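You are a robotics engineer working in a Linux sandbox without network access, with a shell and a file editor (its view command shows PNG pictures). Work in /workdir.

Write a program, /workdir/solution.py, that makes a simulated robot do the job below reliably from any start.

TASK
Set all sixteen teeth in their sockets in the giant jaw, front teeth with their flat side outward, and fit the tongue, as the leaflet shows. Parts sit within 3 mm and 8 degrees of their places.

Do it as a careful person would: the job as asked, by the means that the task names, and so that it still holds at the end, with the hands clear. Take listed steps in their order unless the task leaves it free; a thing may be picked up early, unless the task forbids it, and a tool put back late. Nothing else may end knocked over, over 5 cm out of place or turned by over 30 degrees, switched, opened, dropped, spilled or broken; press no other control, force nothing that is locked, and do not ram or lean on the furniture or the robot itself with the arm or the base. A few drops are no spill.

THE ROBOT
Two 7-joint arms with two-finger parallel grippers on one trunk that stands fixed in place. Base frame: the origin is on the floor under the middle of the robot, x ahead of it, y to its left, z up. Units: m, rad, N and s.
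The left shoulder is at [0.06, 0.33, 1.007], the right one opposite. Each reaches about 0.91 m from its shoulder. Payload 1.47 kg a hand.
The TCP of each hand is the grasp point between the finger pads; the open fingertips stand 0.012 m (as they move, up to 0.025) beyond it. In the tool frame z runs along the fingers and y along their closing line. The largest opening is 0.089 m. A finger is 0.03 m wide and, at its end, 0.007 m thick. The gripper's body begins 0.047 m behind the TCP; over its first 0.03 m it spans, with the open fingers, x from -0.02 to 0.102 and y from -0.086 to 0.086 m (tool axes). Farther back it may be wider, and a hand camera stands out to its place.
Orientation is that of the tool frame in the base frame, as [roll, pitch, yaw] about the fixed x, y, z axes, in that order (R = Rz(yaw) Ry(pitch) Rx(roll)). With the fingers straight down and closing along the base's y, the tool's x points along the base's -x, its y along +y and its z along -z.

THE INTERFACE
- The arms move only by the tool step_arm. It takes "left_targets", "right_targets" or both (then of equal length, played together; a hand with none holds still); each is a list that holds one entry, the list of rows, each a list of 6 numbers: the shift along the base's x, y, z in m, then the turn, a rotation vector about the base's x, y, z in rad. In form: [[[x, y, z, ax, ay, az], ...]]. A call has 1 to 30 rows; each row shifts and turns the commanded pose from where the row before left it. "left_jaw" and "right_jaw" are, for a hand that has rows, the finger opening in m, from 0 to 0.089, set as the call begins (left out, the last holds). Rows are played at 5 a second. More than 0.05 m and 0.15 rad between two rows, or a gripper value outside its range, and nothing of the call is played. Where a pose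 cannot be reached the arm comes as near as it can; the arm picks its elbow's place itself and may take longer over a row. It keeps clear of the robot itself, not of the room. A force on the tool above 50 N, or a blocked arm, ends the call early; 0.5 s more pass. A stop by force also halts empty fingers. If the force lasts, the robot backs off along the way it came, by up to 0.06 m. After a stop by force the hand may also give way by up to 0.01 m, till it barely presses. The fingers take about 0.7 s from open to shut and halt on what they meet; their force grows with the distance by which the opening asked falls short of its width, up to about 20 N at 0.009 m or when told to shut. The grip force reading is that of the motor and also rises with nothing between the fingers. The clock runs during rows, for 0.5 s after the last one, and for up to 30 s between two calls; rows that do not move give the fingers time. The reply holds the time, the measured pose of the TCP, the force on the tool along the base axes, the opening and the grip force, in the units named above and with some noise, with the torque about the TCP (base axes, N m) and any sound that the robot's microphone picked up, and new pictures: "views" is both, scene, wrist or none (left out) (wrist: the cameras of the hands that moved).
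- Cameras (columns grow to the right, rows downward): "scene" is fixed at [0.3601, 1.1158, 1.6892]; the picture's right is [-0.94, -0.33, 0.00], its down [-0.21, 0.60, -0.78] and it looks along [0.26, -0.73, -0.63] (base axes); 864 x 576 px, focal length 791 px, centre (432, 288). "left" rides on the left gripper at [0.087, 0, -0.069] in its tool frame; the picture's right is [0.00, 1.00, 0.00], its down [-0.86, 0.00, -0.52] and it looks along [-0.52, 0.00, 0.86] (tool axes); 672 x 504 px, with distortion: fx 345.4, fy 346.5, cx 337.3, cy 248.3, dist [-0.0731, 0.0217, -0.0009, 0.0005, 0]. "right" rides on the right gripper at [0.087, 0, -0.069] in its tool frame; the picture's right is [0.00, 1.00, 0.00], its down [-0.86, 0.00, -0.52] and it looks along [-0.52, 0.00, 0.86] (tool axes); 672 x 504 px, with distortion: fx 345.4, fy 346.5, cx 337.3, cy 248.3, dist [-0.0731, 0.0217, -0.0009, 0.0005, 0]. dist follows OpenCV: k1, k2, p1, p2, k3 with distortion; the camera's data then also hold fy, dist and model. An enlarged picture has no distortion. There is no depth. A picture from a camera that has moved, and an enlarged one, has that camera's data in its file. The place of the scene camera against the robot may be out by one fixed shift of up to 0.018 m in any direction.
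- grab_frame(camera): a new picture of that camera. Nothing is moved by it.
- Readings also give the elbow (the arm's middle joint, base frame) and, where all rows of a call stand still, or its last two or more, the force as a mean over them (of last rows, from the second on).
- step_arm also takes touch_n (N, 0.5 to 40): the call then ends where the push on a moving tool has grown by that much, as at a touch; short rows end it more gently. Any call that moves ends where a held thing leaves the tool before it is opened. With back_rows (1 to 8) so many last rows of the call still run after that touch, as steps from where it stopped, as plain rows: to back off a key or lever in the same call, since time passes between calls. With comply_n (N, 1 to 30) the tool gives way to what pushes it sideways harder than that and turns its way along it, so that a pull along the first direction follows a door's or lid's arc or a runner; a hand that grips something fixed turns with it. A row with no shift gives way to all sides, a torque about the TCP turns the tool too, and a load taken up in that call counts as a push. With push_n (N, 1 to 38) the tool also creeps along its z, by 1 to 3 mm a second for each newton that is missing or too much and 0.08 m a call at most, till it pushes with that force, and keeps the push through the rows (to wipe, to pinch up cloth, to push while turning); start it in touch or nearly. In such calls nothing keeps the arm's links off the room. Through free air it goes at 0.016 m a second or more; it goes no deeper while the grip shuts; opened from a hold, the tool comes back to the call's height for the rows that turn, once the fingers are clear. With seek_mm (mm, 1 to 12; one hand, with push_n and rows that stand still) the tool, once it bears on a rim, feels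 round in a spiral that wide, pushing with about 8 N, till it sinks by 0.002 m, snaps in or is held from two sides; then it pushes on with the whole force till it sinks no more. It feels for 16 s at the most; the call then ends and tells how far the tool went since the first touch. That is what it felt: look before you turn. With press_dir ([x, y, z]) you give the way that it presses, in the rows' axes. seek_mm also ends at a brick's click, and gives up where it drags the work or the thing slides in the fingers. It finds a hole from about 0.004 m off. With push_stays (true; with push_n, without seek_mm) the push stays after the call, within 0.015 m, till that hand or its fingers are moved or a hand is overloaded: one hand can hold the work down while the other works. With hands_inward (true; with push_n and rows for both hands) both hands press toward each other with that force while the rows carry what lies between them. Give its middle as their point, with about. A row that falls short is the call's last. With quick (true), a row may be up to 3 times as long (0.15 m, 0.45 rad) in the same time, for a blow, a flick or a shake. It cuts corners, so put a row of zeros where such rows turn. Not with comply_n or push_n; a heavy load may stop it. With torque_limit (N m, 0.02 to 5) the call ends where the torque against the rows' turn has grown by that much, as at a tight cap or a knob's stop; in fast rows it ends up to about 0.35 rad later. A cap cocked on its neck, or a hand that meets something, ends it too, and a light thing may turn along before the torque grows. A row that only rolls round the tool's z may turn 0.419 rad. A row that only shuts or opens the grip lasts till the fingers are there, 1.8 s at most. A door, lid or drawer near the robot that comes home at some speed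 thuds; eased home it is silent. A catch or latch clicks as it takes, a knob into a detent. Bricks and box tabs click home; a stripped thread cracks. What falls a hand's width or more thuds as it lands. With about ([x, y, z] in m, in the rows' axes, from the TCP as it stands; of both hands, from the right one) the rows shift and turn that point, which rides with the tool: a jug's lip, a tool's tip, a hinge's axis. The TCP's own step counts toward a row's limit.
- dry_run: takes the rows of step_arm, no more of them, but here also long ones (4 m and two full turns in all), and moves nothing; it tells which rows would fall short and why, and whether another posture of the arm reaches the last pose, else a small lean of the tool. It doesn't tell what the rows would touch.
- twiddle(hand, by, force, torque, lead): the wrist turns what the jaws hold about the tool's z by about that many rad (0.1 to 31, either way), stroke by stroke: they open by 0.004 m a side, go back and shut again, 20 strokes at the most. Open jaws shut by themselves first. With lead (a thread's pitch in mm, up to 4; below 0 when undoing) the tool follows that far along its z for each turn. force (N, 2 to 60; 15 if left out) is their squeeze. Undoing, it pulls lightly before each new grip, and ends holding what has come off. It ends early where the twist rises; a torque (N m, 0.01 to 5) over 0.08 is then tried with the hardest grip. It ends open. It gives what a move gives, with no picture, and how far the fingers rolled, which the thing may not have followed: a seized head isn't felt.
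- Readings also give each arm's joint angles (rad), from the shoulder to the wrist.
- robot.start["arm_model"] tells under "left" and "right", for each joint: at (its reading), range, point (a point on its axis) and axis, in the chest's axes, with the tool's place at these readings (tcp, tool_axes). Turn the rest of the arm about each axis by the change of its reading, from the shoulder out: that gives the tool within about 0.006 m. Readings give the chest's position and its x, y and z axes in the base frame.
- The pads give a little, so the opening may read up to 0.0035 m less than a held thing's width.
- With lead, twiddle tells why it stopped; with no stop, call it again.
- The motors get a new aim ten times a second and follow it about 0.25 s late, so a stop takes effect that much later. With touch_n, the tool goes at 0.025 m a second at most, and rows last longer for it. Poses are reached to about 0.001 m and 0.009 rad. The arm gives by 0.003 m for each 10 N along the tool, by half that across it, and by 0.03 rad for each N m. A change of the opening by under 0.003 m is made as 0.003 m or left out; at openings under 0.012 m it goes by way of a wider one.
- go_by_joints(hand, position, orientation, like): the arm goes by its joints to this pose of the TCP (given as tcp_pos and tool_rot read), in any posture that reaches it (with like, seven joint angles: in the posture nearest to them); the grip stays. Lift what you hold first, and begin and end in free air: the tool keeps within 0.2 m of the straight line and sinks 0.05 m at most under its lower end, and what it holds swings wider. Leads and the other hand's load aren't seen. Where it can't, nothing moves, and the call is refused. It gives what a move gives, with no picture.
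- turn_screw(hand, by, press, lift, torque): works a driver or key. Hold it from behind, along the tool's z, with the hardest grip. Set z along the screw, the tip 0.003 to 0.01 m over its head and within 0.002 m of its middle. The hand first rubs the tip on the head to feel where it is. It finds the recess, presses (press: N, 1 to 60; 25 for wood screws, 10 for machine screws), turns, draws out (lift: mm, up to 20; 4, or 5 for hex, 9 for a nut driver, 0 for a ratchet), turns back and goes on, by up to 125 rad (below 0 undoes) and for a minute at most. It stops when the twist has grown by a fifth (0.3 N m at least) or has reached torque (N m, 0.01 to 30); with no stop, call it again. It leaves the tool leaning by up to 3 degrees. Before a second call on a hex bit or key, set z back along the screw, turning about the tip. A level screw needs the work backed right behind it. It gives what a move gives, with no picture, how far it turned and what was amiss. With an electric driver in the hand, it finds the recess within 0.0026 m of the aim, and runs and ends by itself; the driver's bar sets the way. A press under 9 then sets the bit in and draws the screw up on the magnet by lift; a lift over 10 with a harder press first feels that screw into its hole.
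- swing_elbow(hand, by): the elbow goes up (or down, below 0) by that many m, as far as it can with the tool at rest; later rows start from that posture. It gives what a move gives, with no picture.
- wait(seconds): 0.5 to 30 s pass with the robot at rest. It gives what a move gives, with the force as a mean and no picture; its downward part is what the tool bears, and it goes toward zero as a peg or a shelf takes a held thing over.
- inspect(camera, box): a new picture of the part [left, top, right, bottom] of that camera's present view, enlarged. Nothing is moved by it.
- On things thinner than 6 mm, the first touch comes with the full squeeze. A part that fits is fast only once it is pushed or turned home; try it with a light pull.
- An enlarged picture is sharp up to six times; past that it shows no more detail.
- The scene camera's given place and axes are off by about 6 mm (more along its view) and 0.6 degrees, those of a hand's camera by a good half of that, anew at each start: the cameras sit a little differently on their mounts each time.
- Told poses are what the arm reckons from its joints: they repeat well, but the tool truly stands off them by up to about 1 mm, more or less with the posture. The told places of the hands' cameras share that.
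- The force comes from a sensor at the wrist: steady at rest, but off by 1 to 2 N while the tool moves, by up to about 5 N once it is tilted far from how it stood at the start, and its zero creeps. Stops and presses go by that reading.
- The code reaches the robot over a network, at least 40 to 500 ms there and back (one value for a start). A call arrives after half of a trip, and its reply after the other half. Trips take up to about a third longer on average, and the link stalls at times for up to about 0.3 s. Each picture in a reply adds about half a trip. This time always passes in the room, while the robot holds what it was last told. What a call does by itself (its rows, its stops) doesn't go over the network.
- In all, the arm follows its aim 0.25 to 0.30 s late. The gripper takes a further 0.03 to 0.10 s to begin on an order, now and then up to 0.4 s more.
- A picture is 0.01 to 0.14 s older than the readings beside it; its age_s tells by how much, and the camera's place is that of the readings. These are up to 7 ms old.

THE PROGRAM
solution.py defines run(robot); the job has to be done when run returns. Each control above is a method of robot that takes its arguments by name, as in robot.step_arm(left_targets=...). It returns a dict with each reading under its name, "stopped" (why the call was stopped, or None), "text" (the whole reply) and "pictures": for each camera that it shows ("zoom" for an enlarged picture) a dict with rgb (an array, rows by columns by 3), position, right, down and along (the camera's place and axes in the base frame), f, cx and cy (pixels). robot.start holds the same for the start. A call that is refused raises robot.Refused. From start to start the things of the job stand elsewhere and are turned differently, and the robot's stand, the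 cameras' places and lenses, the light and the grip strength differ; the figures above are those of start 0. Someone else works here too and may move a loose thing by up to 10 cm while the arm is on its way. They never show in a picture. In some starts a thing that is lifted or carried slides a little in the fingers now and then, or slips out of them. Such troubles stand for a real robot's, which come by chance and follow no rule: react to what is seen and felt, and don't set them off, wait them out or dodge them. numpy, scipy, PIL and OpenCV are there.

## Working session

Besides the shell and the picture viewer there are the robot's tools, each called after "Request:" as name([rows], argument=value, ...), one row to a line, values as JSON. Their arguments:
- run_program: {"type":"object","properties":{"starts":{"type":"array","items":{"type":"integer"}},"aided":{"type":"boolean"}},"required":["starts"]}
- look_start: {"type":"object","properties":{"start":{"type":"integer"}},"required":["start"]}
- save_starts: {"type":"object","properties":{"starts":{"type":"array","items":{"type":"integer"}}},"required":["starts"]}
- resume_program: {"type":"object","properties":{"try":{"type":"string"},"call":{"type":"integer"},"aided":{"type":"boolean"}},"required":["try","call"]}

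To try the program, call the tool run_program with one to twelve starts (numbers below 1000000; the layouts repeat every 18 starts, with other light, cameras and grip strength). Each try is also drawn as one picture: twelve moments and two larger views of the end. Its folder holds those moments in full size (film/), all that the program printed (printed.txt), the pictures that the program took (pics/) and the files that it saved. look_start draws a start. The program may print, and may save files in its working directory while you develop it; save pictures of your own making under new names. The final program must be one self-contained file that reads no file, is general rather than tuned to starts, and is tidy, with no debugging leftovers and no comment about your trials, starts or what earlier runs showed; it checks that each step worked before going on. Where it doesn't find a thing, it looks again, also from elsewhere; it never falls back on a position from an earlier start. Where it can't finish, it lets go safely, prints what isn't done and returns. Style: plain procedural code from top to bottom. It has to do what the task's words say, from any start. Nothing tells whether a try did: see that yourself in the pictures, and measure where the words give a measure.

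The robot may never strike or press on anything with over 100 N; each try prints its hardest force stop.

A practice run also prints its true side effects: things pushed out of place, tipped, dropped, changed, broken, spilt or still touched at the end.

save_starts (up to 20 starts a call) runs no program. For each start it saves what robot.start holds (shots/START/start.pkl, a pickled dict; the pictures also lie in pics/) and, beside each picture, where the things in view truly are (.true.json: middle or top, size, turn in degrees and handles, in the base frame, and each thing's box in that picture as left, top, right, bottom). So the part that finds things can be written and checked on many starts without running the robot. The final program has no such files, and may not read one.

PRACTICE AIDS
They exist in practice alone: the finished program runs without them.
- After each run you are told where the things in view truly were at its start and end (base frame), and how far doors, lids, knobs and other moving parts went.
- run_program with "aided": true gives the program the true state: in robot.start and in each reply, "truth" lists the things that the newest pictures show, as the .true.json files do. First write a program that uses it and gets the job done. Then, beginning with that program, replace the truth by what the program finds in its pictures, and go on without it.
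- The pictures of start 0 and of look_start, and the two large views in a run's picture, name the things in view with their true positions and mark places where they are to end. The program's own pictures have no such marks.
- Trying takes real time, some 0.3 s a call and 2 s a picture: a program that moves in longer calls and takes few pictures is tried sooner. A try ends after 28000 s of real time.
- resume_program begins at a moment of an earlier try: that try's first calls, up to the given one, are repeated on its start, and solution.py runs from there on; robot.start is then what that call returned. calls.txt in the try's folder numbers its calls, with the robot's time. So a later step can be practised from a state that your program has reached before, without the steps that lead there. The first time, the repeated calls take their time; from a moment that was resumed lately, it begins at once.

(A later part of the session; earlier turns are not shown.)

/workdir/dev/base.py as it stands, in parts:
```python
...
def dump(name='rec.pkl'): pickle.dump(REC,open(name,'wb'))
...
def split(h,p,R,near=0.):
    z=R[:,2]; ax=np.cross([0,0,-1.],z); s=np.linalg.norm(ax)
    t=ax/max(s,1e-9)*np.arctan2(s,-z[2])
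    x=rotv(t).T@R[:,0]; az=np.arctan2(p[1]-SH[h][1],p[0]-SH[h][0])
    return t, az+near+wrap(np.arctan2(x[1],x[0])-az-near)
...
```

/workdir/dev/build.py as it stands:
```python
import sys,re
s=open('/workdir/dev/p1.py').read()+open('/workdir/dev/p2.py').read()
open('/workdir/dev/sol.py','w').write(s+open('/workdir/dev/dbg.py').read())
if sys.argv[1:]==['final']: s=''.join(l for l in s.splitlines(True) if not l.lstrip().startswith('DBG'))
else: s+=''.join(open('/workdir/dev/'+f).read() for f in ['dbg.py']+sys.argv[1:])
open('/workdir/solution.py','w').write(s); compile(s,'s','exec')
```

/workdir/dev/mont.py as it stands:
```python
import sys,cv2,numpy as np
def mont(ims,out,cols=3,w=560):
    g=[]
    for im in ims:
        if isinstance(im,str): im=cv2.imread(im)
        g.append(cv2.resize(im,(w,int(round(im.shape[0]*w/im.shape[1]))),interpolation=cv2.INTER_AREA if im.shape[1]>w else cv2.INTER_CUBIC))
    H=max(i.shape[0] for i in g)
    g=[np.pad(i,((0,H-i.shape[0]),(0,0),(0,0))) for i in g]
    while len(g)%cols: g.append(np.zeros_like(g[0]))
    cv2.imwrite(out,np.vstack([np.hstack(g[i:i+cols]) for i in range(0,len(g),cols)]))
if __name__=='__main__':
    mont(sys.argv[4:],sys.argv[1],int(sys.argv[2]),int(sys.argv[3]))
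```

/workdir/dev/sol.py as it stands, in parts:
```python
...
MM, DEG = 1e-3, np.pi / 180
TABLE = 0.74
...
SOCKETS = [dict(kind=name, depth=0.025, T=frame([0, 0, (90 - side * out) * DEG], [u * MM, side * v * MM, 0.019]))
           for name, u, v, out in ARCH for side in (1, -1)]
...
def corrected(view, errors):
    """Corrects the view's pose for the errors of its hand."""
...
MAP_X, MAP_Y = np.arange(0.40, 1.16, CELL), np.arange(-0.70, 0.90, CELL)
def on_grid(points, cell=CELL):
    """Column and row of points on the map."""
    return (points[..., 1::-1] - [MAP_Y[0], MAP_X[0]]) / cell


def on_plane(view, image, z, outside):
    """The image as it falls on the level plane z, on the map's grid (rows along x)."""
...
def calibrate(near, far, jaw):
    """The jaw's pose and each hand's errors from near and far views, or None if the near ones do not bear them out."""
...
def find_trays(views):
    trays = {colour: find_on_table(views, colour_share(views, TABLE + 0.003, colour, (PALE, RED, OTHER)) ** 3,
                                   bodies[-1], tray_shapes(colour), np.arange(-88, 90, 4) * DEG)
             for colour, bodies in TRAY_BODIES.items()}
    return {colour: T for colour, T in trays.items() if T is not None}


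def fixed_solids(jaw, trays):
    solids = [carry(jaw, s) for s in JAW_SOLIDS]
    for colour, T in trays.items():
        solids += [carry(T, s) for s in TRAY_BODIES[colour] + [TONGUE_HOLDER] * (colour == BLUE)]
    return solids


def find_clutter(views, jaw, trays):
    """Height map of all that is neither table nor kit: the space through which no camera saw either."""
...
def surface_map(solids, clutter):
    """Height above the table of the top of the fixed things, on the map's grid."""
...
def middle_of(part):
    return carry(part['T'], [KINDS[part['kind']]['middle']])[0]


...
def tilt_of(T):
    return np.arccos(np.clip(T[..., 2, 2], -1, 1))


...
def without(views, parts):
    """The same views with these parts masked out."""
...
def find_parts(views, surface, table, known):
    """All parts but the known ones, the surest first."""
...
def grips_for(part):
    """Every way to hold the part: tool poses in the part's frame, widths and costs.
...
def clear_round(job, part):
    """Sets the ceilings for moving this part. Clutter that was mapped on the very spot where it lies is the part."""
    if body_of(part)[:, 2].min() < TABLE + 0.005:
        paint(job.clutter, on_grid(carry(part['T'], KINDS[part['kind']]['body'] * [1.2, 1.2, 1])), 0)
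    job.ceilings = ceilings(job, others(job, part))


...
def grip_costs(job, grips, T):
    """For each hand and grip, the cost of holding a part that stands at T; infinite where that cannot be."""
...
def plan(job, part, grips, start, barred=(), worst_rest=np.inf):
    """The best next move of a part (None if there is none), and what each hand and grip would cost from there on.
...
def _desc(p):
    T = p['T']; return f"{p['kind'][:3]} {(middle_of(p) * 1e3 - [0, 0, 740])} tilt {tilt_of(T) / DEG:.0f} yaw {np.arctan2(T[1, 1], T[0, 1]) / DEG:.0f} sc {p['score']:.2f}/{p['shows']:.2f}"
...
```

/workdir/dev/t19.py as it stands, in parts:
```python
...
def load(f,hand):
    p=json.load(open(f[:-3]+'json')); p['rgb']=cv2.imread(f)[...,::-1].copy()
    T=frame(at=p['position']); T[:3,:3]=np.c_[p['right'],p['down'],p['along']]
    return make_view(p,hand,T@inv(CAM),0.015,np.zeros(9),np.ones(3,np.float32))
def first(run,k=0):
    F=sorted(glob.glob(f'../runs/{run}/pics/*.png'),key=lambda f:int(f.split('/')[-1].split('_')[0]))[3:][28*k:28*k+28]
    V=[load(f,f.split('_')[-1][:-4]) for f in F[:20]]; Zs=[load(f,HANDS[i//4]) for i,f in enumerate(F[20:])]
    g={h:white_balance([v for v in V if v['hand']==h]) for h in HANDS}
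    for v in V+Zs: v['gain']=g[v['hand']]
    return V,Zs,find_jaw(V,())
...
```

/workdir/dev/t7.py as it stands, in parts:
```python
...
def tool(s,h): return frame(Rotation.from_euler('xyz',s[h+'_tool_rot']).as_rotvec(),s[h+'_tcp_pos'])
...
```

View /workdir/v/a.png

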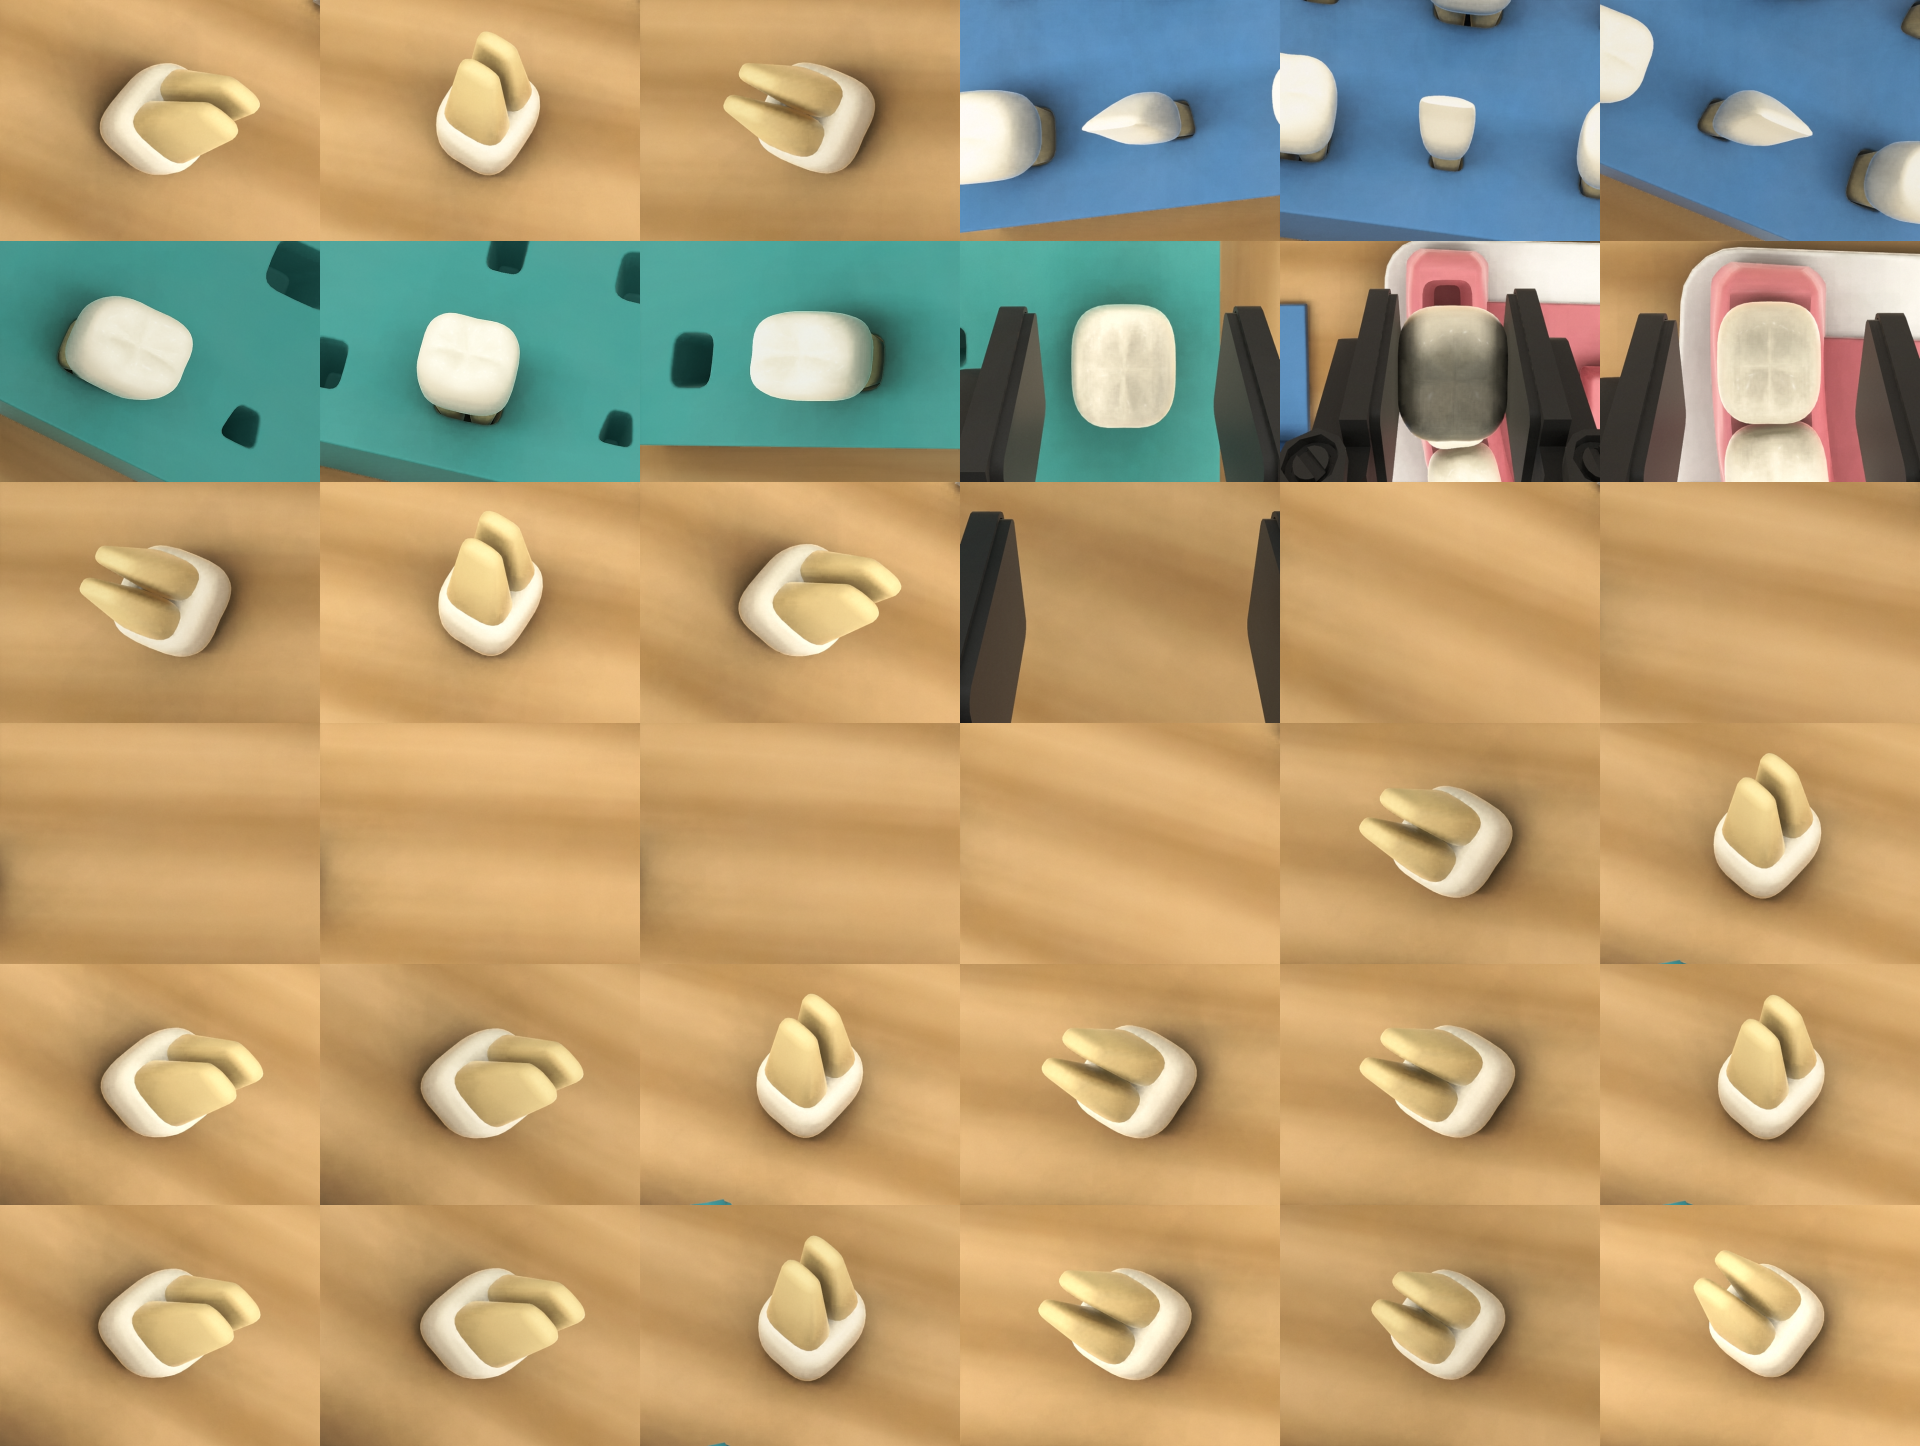

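View /workdir/v/b.png

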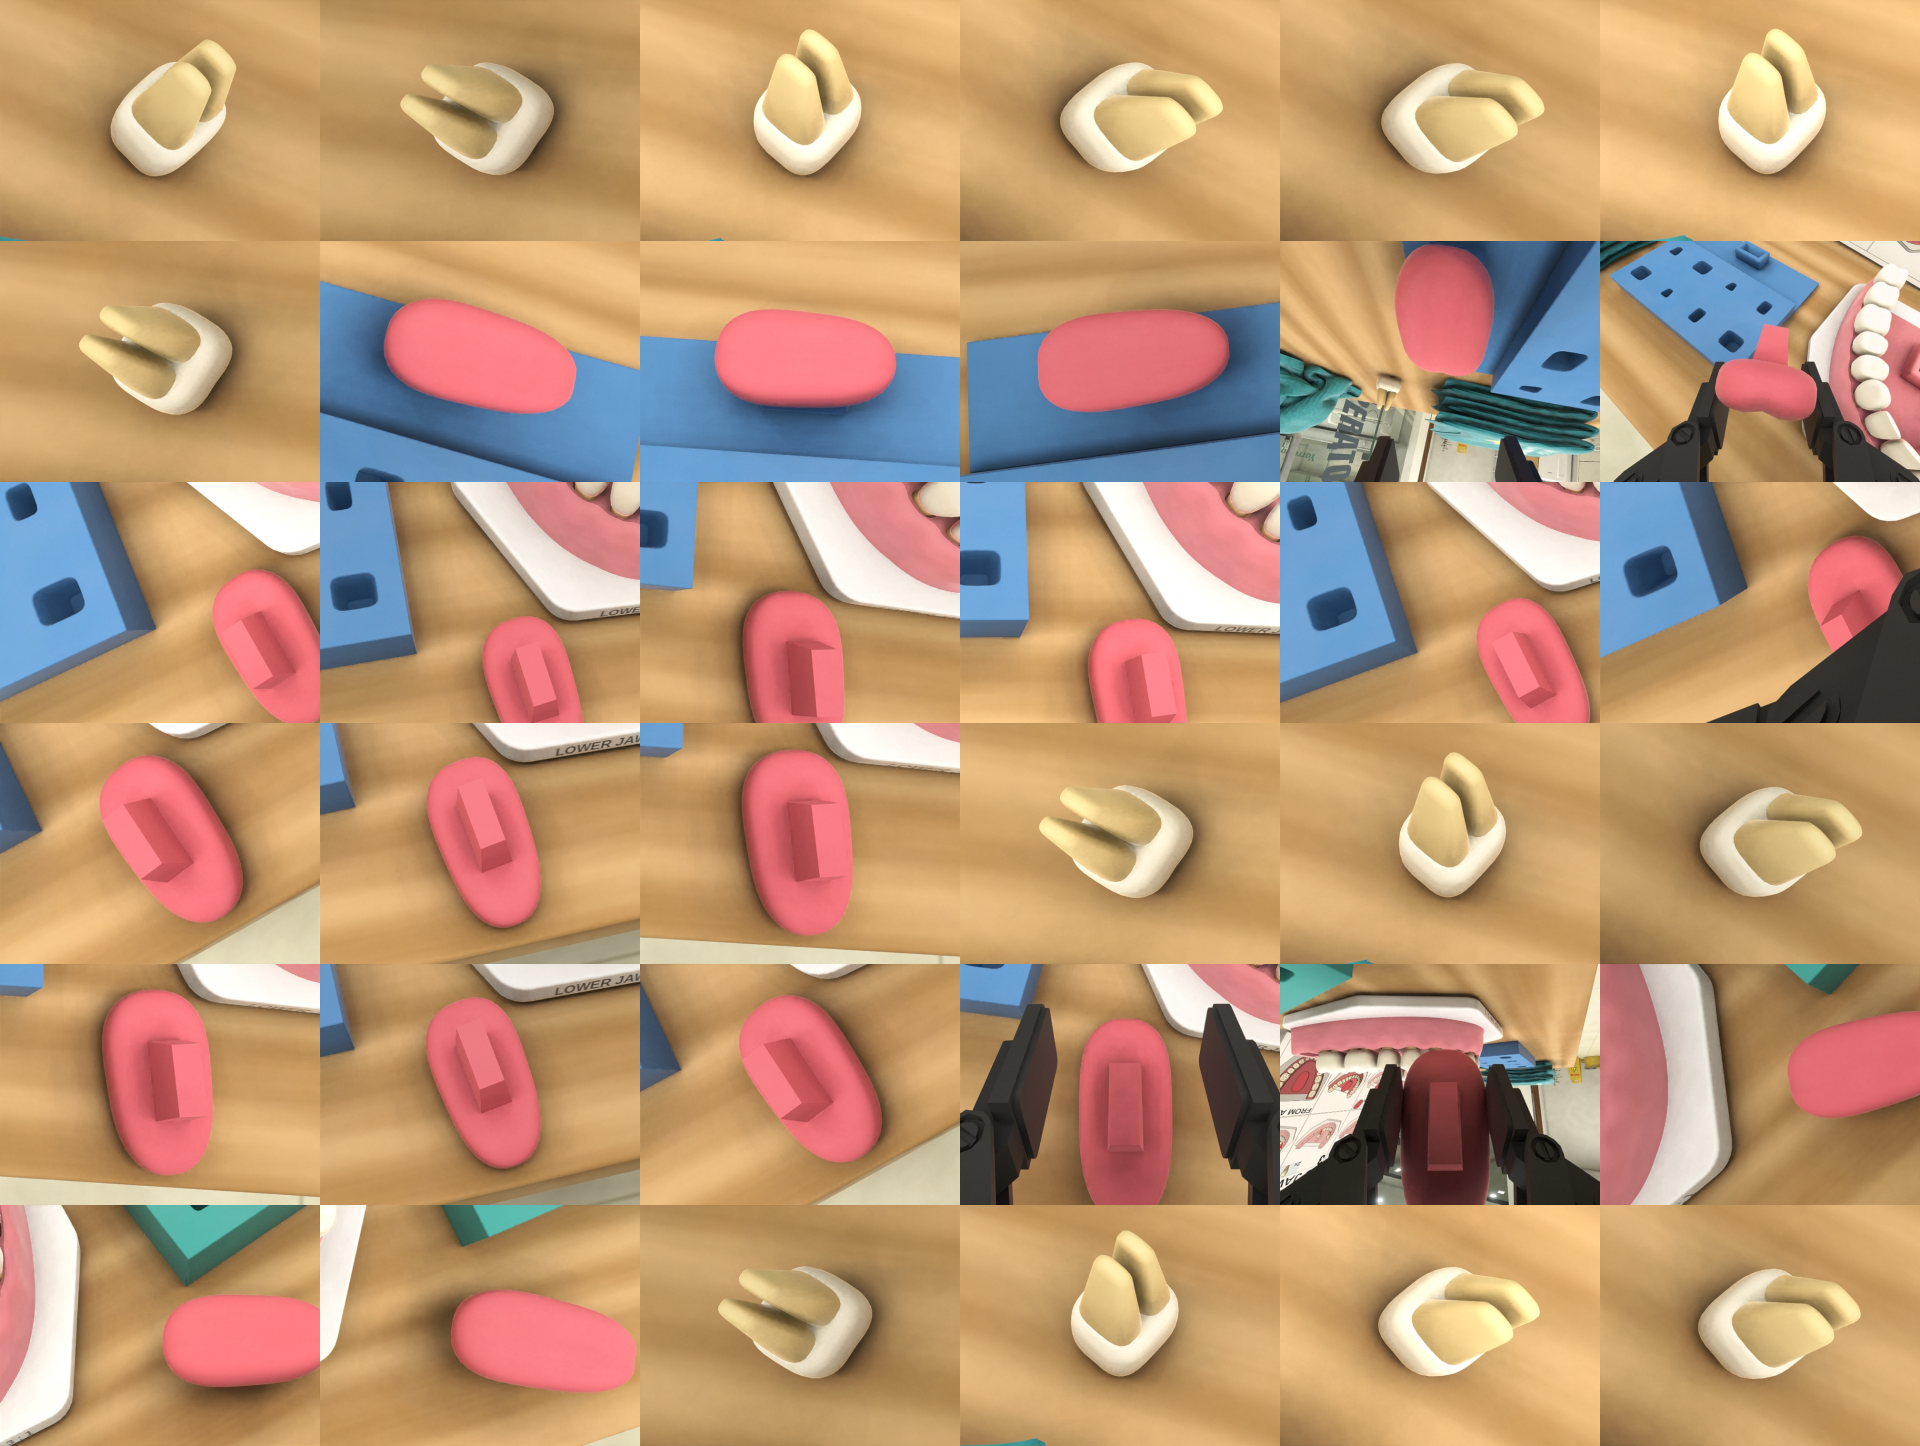

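```bash
cd /workdir/dev && cat > t36.py <<'E'
from t19 import *
import pickle,time
np.set_printoptions(precision=1,suppress=True,linewidth=200)
run='032_start126'
V,Zs,jaw0=first(run)
jaw,e=calibrate(Zs,V,jaw0)
g={v['hand']:v['gain'] for v in V}
def L(n,hand=None):
    f=glob.glob(f'../runs/{run}/pics/{n:03d}_*.png')[0]; h=hand or f.split('_')[-1][:-4]
    v=load(f,h); v['gain']=g[h]; return corrected(v,e[h])
N=sorted(int(f.split('/')[-1].split('_')[0]) for f in glob.glob(f'../runs/{run}/pics/*.png'))
S=[L(n) for n in N if 508<=n<=537]
job=SimpleNamespace(jaw=jaw,failures=[],stale=False,parts=[])
job.trays=find_trays(S); job.clutter,job.table=find_clutter(S,jaw,job.trays); job.surface=surface_map(fixed_solids(jaw,job.trays),job.clutter)
job.parts=[dict(kind=s['kind'],T=jaw@s['T'],socket=i,score=1,shows=1) for i,s in enumerate(SOCKETS[:15])]
job.parts+=find_parts(without(S,job.parts),job.surface,job.table,job.parts)
for p in job.parts[15:]: print(sol._desc(p))
pickle.dump((job,S),open('job126.pkl','wb'))
im=cv2.applyColorMap(np.clip(job.surface*1e3*2.5,0,255).astype(np.uint8),cv2.COLORMAP_JET); im[~job.table]//=2
for p in job.parts[15:]: cv2.circle(im,tuple(int(c) for c in on_grid(middle_of(p))),4,(255,255,255),1)
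cv2.imwrite('../v/a.png',cv2.resize(im[::-1,::-1],None,fx=3,fy=3,interpolation=cv2.INTER_NEAREST))
from mont import mont
mont([v['rgb'][...,::-1].copy() for v in S if v['hand']=='left'],'../v/b.png',4,448)
E
python build.py final; python t36.py
```

```text
mol [864.9 578.2  11.1] tilt 178 yaw -115 sc 0.82/0.74
ton [779.3 384.4  34.1] tilt 0 yaw -90 sc 0.81/0.73
```

View /workdir/v/a.png

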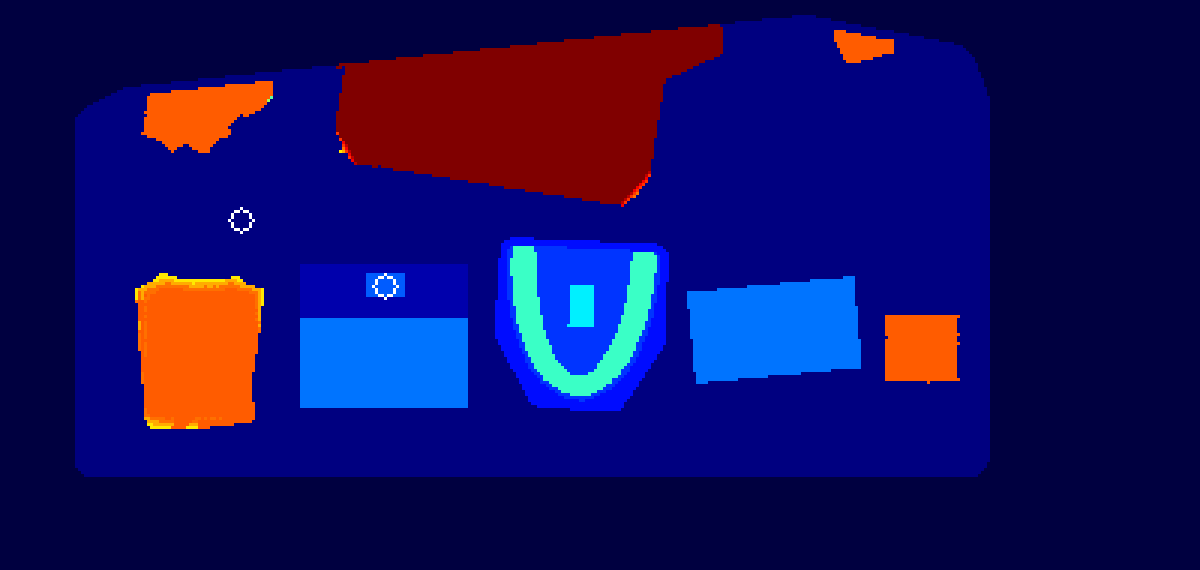

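View /workdir/v/b.png

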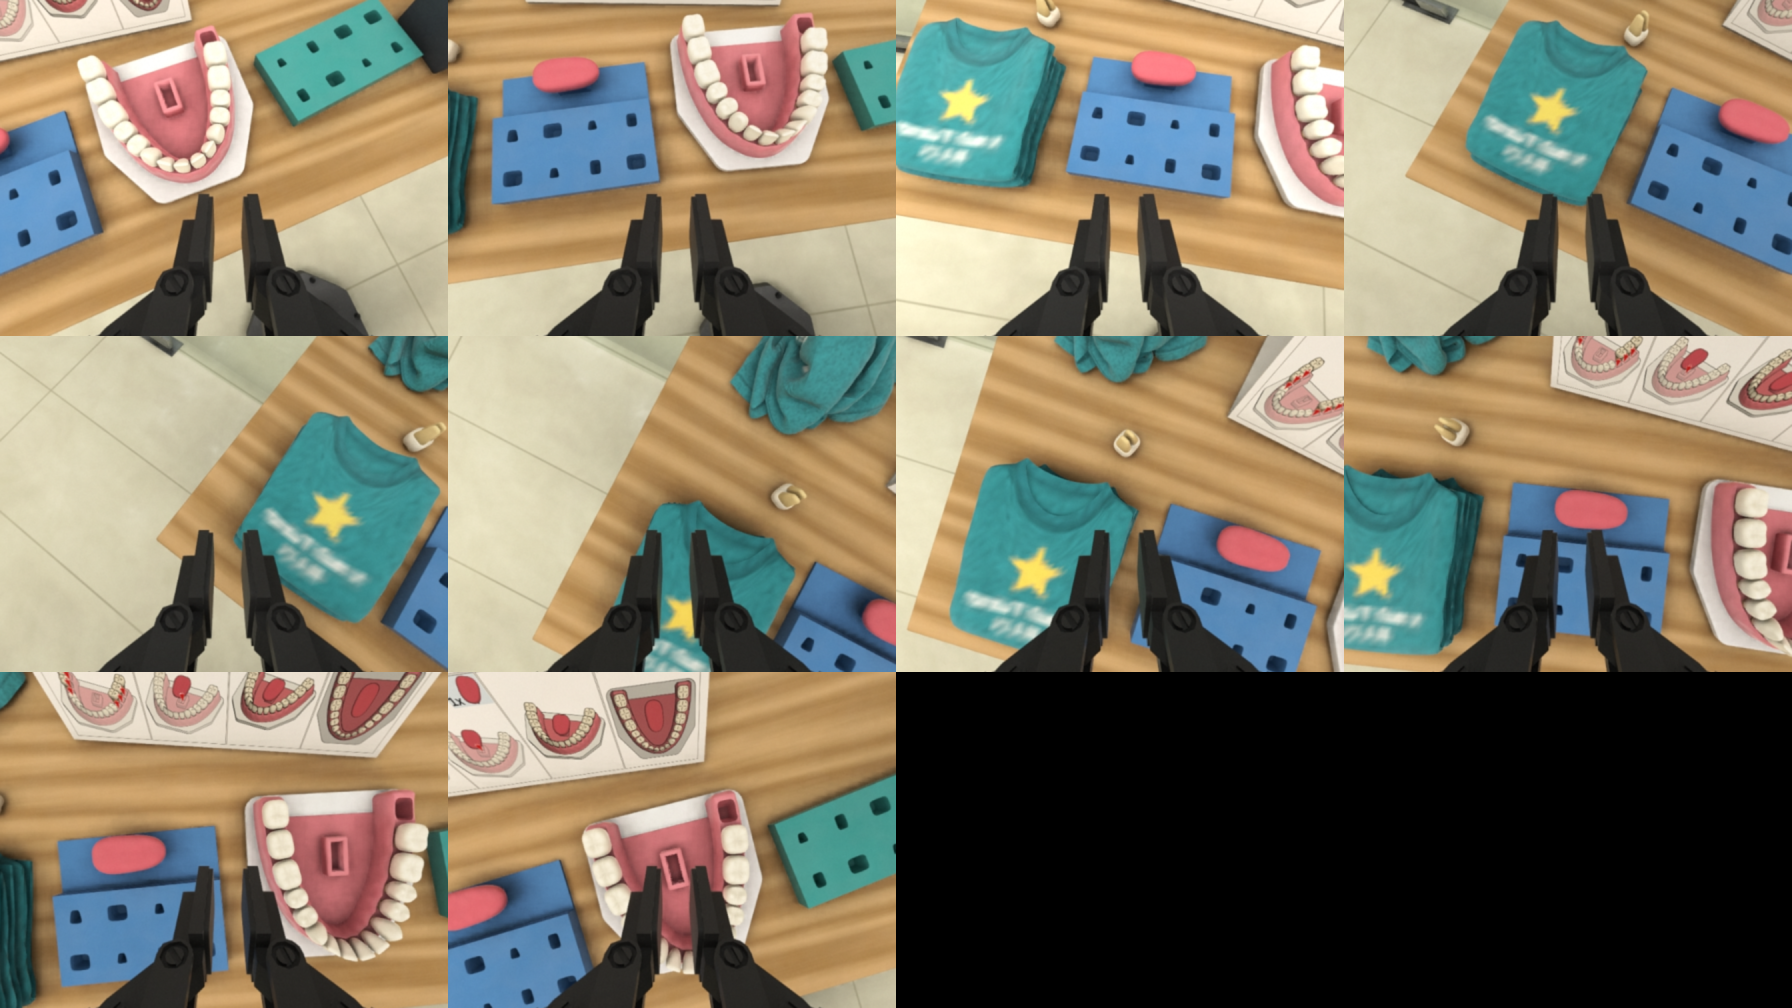

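```bash
cd /workdir/dev && cat > t37.py <<'E'
from t19 import *
import pickle,time
np.set_printoptions(precision=1,suppress=True,linewidth=200)
job,S=pickle.load(open('job126.pkl','rb'))
part=job.parts[15]
full=job.clutter.copy()
for cap in (80,75,70,65,60,50,40,0):
    job.clutter=np.where(full<0.081,np.minimum(full,cap*MM),full).astype(np.float32)
    clear_round(job,part); G=grips_for(part); c=grip_costs(job,G,part['T'])+G['cost']
    ok=np.isfinite(c[0]); tool=part['T']@G['T']
    print(cap,ok.sum(),np.bincount(np.flatnonzero(ok)//2400,minlength=12),'%.1f'%c.min(),'lean',np.unique(np.round(180-tilt_of(tool[ok])/DEG))[[0,-1]] if ok.any() else '')
    t=time.time(); best,onward=plan(job,part,G,c); print('   plan',best['cost'],best.get('stop',{}).get('on'),'%.0fs'%(time.time()-t))
E
python t37.py; cat mc_tooth0.txt | tail -8; ls -t t*.py | head -12; grep -l "mc\|Monte\|random" t*.py
```

```text
80 0 [0 0 0 0 0 0 0 0 0 0 0 0] inf lean 
   plan inf None 8s
75 0 [0 0 0 0 0 0 0 0 0 0 0 0] inf lean 
   plan inf None 8s
70 0 [0 0 0 0 0 0 0 0 0 0 0 0] inf lean 
   plan inf None 8s
65 0 [0 0 0 0 0 0 0 0 0 0 0 0] inf lean 
   plan inf None 9s
60 0 [0 0 0 0 0 0 0 0 0 0 0 0] inf lean 
   plan inf None 8s
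50 3 [0 0 0 0 0 0 0 0 0 0 3 0] 9.2 lean [38. 38.]
   plan 34.6354440331459 table 9s
40 11 [0 0 0 0 0 0 0 0 0 0 9 2] 8.3 lean [38. 46.]
   plan 33.98707737922668 table 10s
0 34 [ 3  0  0  0  0  0  0  0  0  2 21  8] 7.5 lean [38. 69.]
   plan 21.017819690704346 table 8s
OK   tooth 142 100 pre [592. 319. 751.] tilt 81 far 532 8 1s
OK   tooth 143 115 pre [746. -94. 778.] tilt 81 far 725 11 1s
OK   tooth 144 105 inc [ 680. -156.  774.] tilt 81 far 644 16 7s
OK   tooth 145 108 pre [672. 311. 778.] tilt 81 far 613 9 1s
OK   tooth 146 114 inc [ 716. -167.  774.] tilt 81 far 676 12 1s
OK   tooth 147 100 can [732. 522. 752.] tilt 81 far 699 push(29,-5) push(-30,0) push(-30,0) push(-50,0) 45 37s
OK   tooth 148 101 pre [607. 109. 753.] tilt 81 far 590 21 7s
OK   tooth 149 105 mol [647. 150. 757.] tilt 81 far 614 6 0s
t37.py
t36.py
t35.py
t34.py
t33.py
t32.py
t31.py
t30.py
t29.py
t28.py
t27.py
t26.py
t27.py
t6.py
```

```bash
cd /workdir && ls shots | head -50 | tr '\n' ' '; python - <<'E'
import json,glob
f=sorted(glob.glob('/workdir/shots/*/pics/*scene*.true.json'))+sorted(glob.glob('/workdir/shots/*/*.true.json'))
print(f[:3])
d=json.load(open(f[0])); print(json.dumps(d)[:1500])
E
```

```text
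0 1 10 11 12 13 14 15 16 17 2 3 4 5 6 7 8 9 ['/workdir/shots/0/pics/000_scene.true.json', '/workdir/shots/1/pics/000_scene.true.json', '/workdir/shots/10/pics/000_scene.true.json']
{"time_s": 0.0, "things": [{"name": "giant jaw", "centre": [0.725, 0.124, 0.762], "size": [0.224, 0.222, 0.044], "yaw": -93.0, "tilt": 0, "foot_top_z": [0.74, 0.784], "box": [337, 259, 487, 364]}, {"name": "incisor tooth", "centre": [0.644, 0.413, 0.772], "size": [0.018, 0.017, 0.054], "yaw": -90.0, "tilt": 0, "foot_top_z": [0.745, 0.799], "box": [396, 426, 409, 449]}, {"name": "incisor tooth", "centre": [0.704, 0.358, 0.772], "size": [0.018, 0.017, 0.054], "yaw": -90.0, "tilt": 0, "foot_top_z": [0.745, 0.799], "box": [373, 389, 384, 412]}, {"name": "incisor tooth", "centre": [0.691, -0.164, 0.772], "size": [0.018, 0.017, 0.054], "yaw": -85.0, "tilt": 0, "foot_top_z": [0.745, 0.799], "box": [478, 209, 487, 227]}, {"name": "incisor tooth", "centre": [0.654, -0.187, 0.767], "size": [0.018, 0.017, 0.054], "yaw": 103.0, "tilt": 0, "foot_top_z": [0.74, 0.794], "box": [499, 208, 503, 233]}, {"name": "canine tooth", "centre": [0.704, 0.468, 0.774], "size": [0.022, 0.022, 0.059], "yaw": -90.0, "tilt": 0, "foot_top_z": [0.745, 0.804], "box": [341, 444, 357, 468]}, {"name": "canine tooth", "centre": [0.697, -0.219, 0.774], "size": [0.022, 0.022, 0.059], "yaw": -85.0, "tilt": 0, "foot_top_z": [0.745, 0.804], "box": [482, 194, 493, 213]}, {"name": "premolar tooth", "centre": [0.644, 0.357, 0.77], "size": [0.022, 0.026, 0.05], "yaw": -90.0, "tilt": 0, "foot_top_z": [0.745, 0.795], "box": [407, 401, 424, 422]}, {"name": "premolar tooth", "centre": [0.704, 0.303, 0.77], "size": [0.022, 0.02
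```

```bash
cd /workdir/dev && cat > t38.py <<'E'
from t19 import *
import pickle,time
np.set_printoptions(precision=1,suppress=True,linewidth=220)
def study(job,S):
    things,count=ndimage.label(job.clutter>0)
    levels=np.arange(10,135,5)
    sp=[]
    for z in levels:
        im=np.array([on_plane(v,np.where(v['hidden'][...,None],np.float32('nan'),np.log(v['rgb']*v['gain']+10)),TABLE+z*MM,(np.nan,)*3) for v in S])
        im=im-im.mean(-1,keepdims=True)*0.7
        import warnings; warnings.simplefilter('ignore')
        sp.append(np.nanstd(im,0).sum(-1)+np.where(np.isfinite(im[...,0]).sum(0)<2,np.nan,0))
    sp=np.array(sp)
    for k in range(1,count+1):
        m=ndimage.binary_erosion(things==k,iterations=6)
        if m.sum()<10: continue
        c=np.argwhere(m).mean(0).astype(int); s=np.nanmean(sp[:,m],1)
        print('  ',(round(MAP_X[c[0]],2),round(MAP_Y[c[1]],2)),m.sum(),'max %.0f'%(job.clutter[m].max()*1e3),'best',levels[np.nanargmin(s)] if np.isfinite(s).any() else None,(s*1000).round().astype(int))
job,S=pickle.load(open('job126.pkl','rb')); study(job,S)
for run in ('032_start123','032_start124','032_start125','032_start127','032_start128'):
    V,Zs,jaw0=first(run); jaw,e=calibrate(Zs,V,jaw0)
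    for v in V: corrected(v,e[v['hand']])
    job=SimpleNamespace(trays=find_trays(V)); job.clutter,job.table=find_clutter(V,jaw,job.trays); print(run); study(job,V)
E
python t38.py; cat t27.py
```

```text
   (np.float64(0.69), np.float64(0.63)) 1441 max 80 best 55 [360 332 308 279 259 237 213 180 140 102 122 162 193 226 267 310 350 387 417 440 462 481 496 511 521]
   (np.float64(0.69), np.float64(-0.33)) 290 max 80 best 75 [476 455 435 410 397 379 358 347 317 285 234 200 179  88 131 185 217 233 260 279 311 322 321 310 302]
   (np.float64(1.0), np.float64(0.2)) 3317 max 400 best 130 [269 264 258 251 243 232 220 205 187 173 152 137 127 123 119 122 131 141 147 140 135 131 131 115 101]
   (np.float64(1.0), np.float64(0.63)) 370 max 80 best 65 [                 112                  107                  109                  111                  109                  105                   90                   72                   53                   33
                   24                   22 -9223372036854775808 -9223372036854775808 -9223372036854775808 -9223372036854775808 -9223372036854775808 -9223372036854775808 -9223372036854775808 -9223372036854775808
 -9223372036854775808 -9223372036854775808 -9223372036854775808 -9223372036854775808 -9223372036854775808]
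   (np.float64(1.09), np.float64(-0.25)) 28 max 80 best None [-9223372036854775808 -9223372036854775808 -9223372036854775808 -9223372036854775808 -9223372036854775808 -9223372036854775808 -9223372036854775808 -9223372036854775808 -9223372036854775808 -9223372036854775808
 -9223372036854775808 -9223372036854775808 -9223372036854775808 -9223372036854775808 -9223372036854775808 -9223372036854775808 -9223372036854775808 -9223372036854775808 -9223372036854775808 -9223372036854775808
 -9223372036854775808 -9223372036854775808 -9223372036854775808 -9223372036854775808 -9223372036854775808]
032_start123
   (np.float64(0.68), np.float64(0.53)) 1458 max 80 best 55 [343 322 299 276 247 215 183 147 109  74 100 132 158 178 205 240 284 323 355 376 385 397 412 424 445]
   (np.float64(0.69), np.float64(-0.44)) 310 max 80 best 75 [488 468 451 431 414 394 375 341 304 257 223 178 120  27  98 149 183 213 245 254 257 244 214 226 223]
   (np.float64(1.02), np.float64(-0.04)) 3631 max 400 best 125 [256 253 248 243 237 228 217 205 189 170 155 139 129 120 114 115 118 127 125 123 112 106 107 102 102]
   (np.float64(1.03), np.float64(0.52)) 775 max 80 best 115 [                 159                  155                  153                  154                  150                  159                  164                  170                  172                  183
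                  191                  201                  199                  201                  199                  205                  227                  248                  221                  182
                  122                  120                  124 -9223372036854775808 -9223372036854775808]
032_start124
   (np.float64(0.68), np.float64(0.58)) 1476 max 80 best 55 [371 342 309 280 249 214 177 140  97  62  87 126 157 180 205 237 275 314 348 377 403 422 440 456 463]
   (np.float64(0.69), np.float64(-0.38)) 291 max 80 best 75 [519 500 476 457 432 410 375 334 310 250 221 169 150  44 101 152 194 231 256 260 267 273 267 247 225]
   (np.float64(1.04), np.float64(0.56)) 943 max 80 best 80 [                 146                  147                  146                  144                  147                  157                  169                  179                  185                  187
                  200                  205                  172                  126                  119                  148                  186                  207                  261                  363
                  488                  700 -9223372036854775808 -9223372036854775808 -9223372036854775808]
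   (np.float64(1.05), np.float64(0.1)) 3731 max 400 best 120 [                 278                  275                  271                  264                  253                  242                  226                  211                  193                  175
                  158                  142                  132                  129                  127                  130                  134                  131                  126                  108
                   95                   86                   67                  142 -9223372036854775808]
032_start125
   (np.float64(0.68), np.float64(0.53)) 1451 max 80 best 55 [353 333 310 286 257 225 195 162 120  78  97 132 161 183 206 238 283 330 371 399 414 425 437 451 463]
   (np.float64(0.69), np.float64(-0.43)) 291 max 80 best 75 [497 473 455 439 419 395 373 332 298 252 217 170 127  41  80 130 150 179 188 191 192 187 185 182 183]
   (np.float64(1.03), np.float64(0.05)) 3602 max 400 best 120 [253 250 246 240 233 225 212 199 186 172 158 151 146 141 138 144 143 140 131 114 102 100  97 103 108]
   (np.float64(1.03), np.float64(0.52)) 817 max 80 best 25 [168 163 162 161 162 165 171 178 187 198 208 221 231 240 246 266 291 302 305 341 388 394 380 326 301]
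032_start127
   (np.float64(0.68), np.float64(0.75)) 1853 max 80 best 55 [243 225 211 195 180 167 154 135  99  67  86 129 165 194 220 248 275 294 307 319 336 352 365 379 389]
   (np.float64(0.69), np.float64(-0.23)) 282 max 80 best 75 [535 528 528 522 507 489 465 421 371 323 268 214 159  63 141 182 233 247 280 283 316 326 311 309 304]
   (np.float64(1.04), np.float64(0.24)) 3834 max 400 best 130 [244 239 234 229 224 216 208 195 180 163 146 134 123 117 114 116 116 129 130 118 110 120 115 110 107]
   (np.float64(1.0), np.float64(0.72)) 346 max 80 best 60 [                  92                   84                   77                   76                   73                   65                   54                   47                   31                   29
                   27 -9223372036854775808 -9223372036854775808 -9223372036854775808 -9223372036854775808 -9223372036854775808 -9223372036854775808 -9223372036854775808 -9223372036854775808 -9223372036854775808
 -9223372036854775808 -9223372036854775808 -9223372036854775808 -9223372036854775808 -9223372036854775808]
032_start128
   (np.float64(0.68), np.float64(0.64)) 1597 max 80 best 55 [261 242 223 209 195 181 164 138 105  73  86 117 153 191 228 265 302 334 357 375 387 397 409 424 438]
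   (np.float64(0.69), np.float64(-0.33)) 288 max 80 best 75 [483 476 466 455 443 430 410 360 321 260 225 166 128  44  87 130 166 193 222 231 245 247 240 222 202]
   (np.float64(1.03), np.float64(0.61)) 850 max 80 best 90 [                 150                  146                  141                  137                  134                  132                  137                  136                  129                  119
                  102                   88                   76                   74                   76                   72                   52                   63                   69 -9223372036854775808
 -9223372036854775808 -9223372036854775808 -9223372036854775808 -9223372036854775808 -9223372036854775808]
   (np.float64(1.06), np.float64(0.21)) 3211 max 400 best 125 [216 211 208 203 197 190 180 168 147 125 108  90  80  80  86  98  96  97  74  31  29  22  17  14  14]
# Monte Carlo: can the planner get a dropped part back?  usage: t27.py tooth|tongue first last
import os; os.environ['DBGLOG']='/tmp/l.txt'
import pickle,time,sys,copy,sol
from sol import *
J=pickle.load(open('jobs2.pkl','rb'))
def seat_before(job,name):
    for k in KINDS:
        if k==name: break
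        for p in [p for p in job.parts if p['kind']==k]:
            if missing(job,k): i=missing(job,k)[0]; p.update(socket=i,T=job.jaw@SOCKETS[i]['T'])
def case(what,seed):
    r=np.random.default_rng(seed+(1000 if what=='tongue' else 0)); run=list(J)[r.integers(len(J))]; job=copy.deepcopy(J[run])
    c=[p for p in job.parts if (p['kind']=='tongue')==(what=='tongue')]; p=c[r.integers(len(c))]; seat_before(job,p['kind']); clear_round(job,p)
    home=middle_of(p); body=np.vstack([densely(KINDS[p['kind']][k]) for k in ('crown','root')])
    while 1:
        xy=home[:2]+r.normal(0,0.065,2)
        if what=='tongue': R=frame(np.array([[0,57,0],[0,-57,0],[175,0,0],[0,57,0],[0,-57,0],[175,0,0],[42,0,0]][r.integers(7)])*DEG)
        else: R=frame(81*DEG*X)@frame(r.integers(4)*90*DEG*Z)
        T=frame(r.uniform(0,7)*Z)@R; b=carry(T,body); m=carry(T,[KINDS[p['kind']]['middle']])[0]
        T=frame(at=[xy[0]-m[0],xy[1]-m[1],TABLE-b[:,2].min()])@T
        if not on_map(job.table,xy): continue
        for z in (0,0.0047,0.0247):
            b=carry(raised(T,z),body)
            if not touching(job.ceilings[:1],b+0.001*Z)[0] and (z==0 or on_map(job.surface,xy)>z-0.001):
                p['T']=raised(T,z); return run,job,p
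def chain(job,p,log):
    for k in range(7):
        clear_round(job,p); grips=grips_for(p); best,onward=plan(job,p,grips,grip_costs(job,grips,p['T'])+grips['cost'])
        sh=best['cost']>40 and plan_push(job,p,grips,onward,best['cost'])
        if sh:
            d=(sh[2]-sh[1])[:3,3]; d=d*(1-PUSH_STEP/norm(d)); log.append('push(%d,%d)'%tuple(d[:2]*1e3)); p['T']=frame(at=d)@p['T']; continue
        log.append('%.0f'%best['cost']); return 'stop' in best
    return False
if __name__=='__main__':
    what=sys.argv[1]
    for seed in (range(int(sys.argv[2]),int(sys.argv[3])) if len(sys.argv)==4 else map(int,sys.argv[3:])):
        run,job,p=case(what,seed); m=middle_of(p); s='%s %d %s %s %s tilt %.0f far %.0f'%(what,seed,run[9:],p['kind'][:3],(m*1e3).round(),tilt_of(p['T'])/DEG,min(norm((m-s)[:2]) for s in SHOULDER.values())*1e3)
        log=[]; t=time.time(); ok=chain(job,p,log); print('OK  ' if ok else 'FAIL',s,*log,'%.0fs'%(time.time()-t),flush=True)
```

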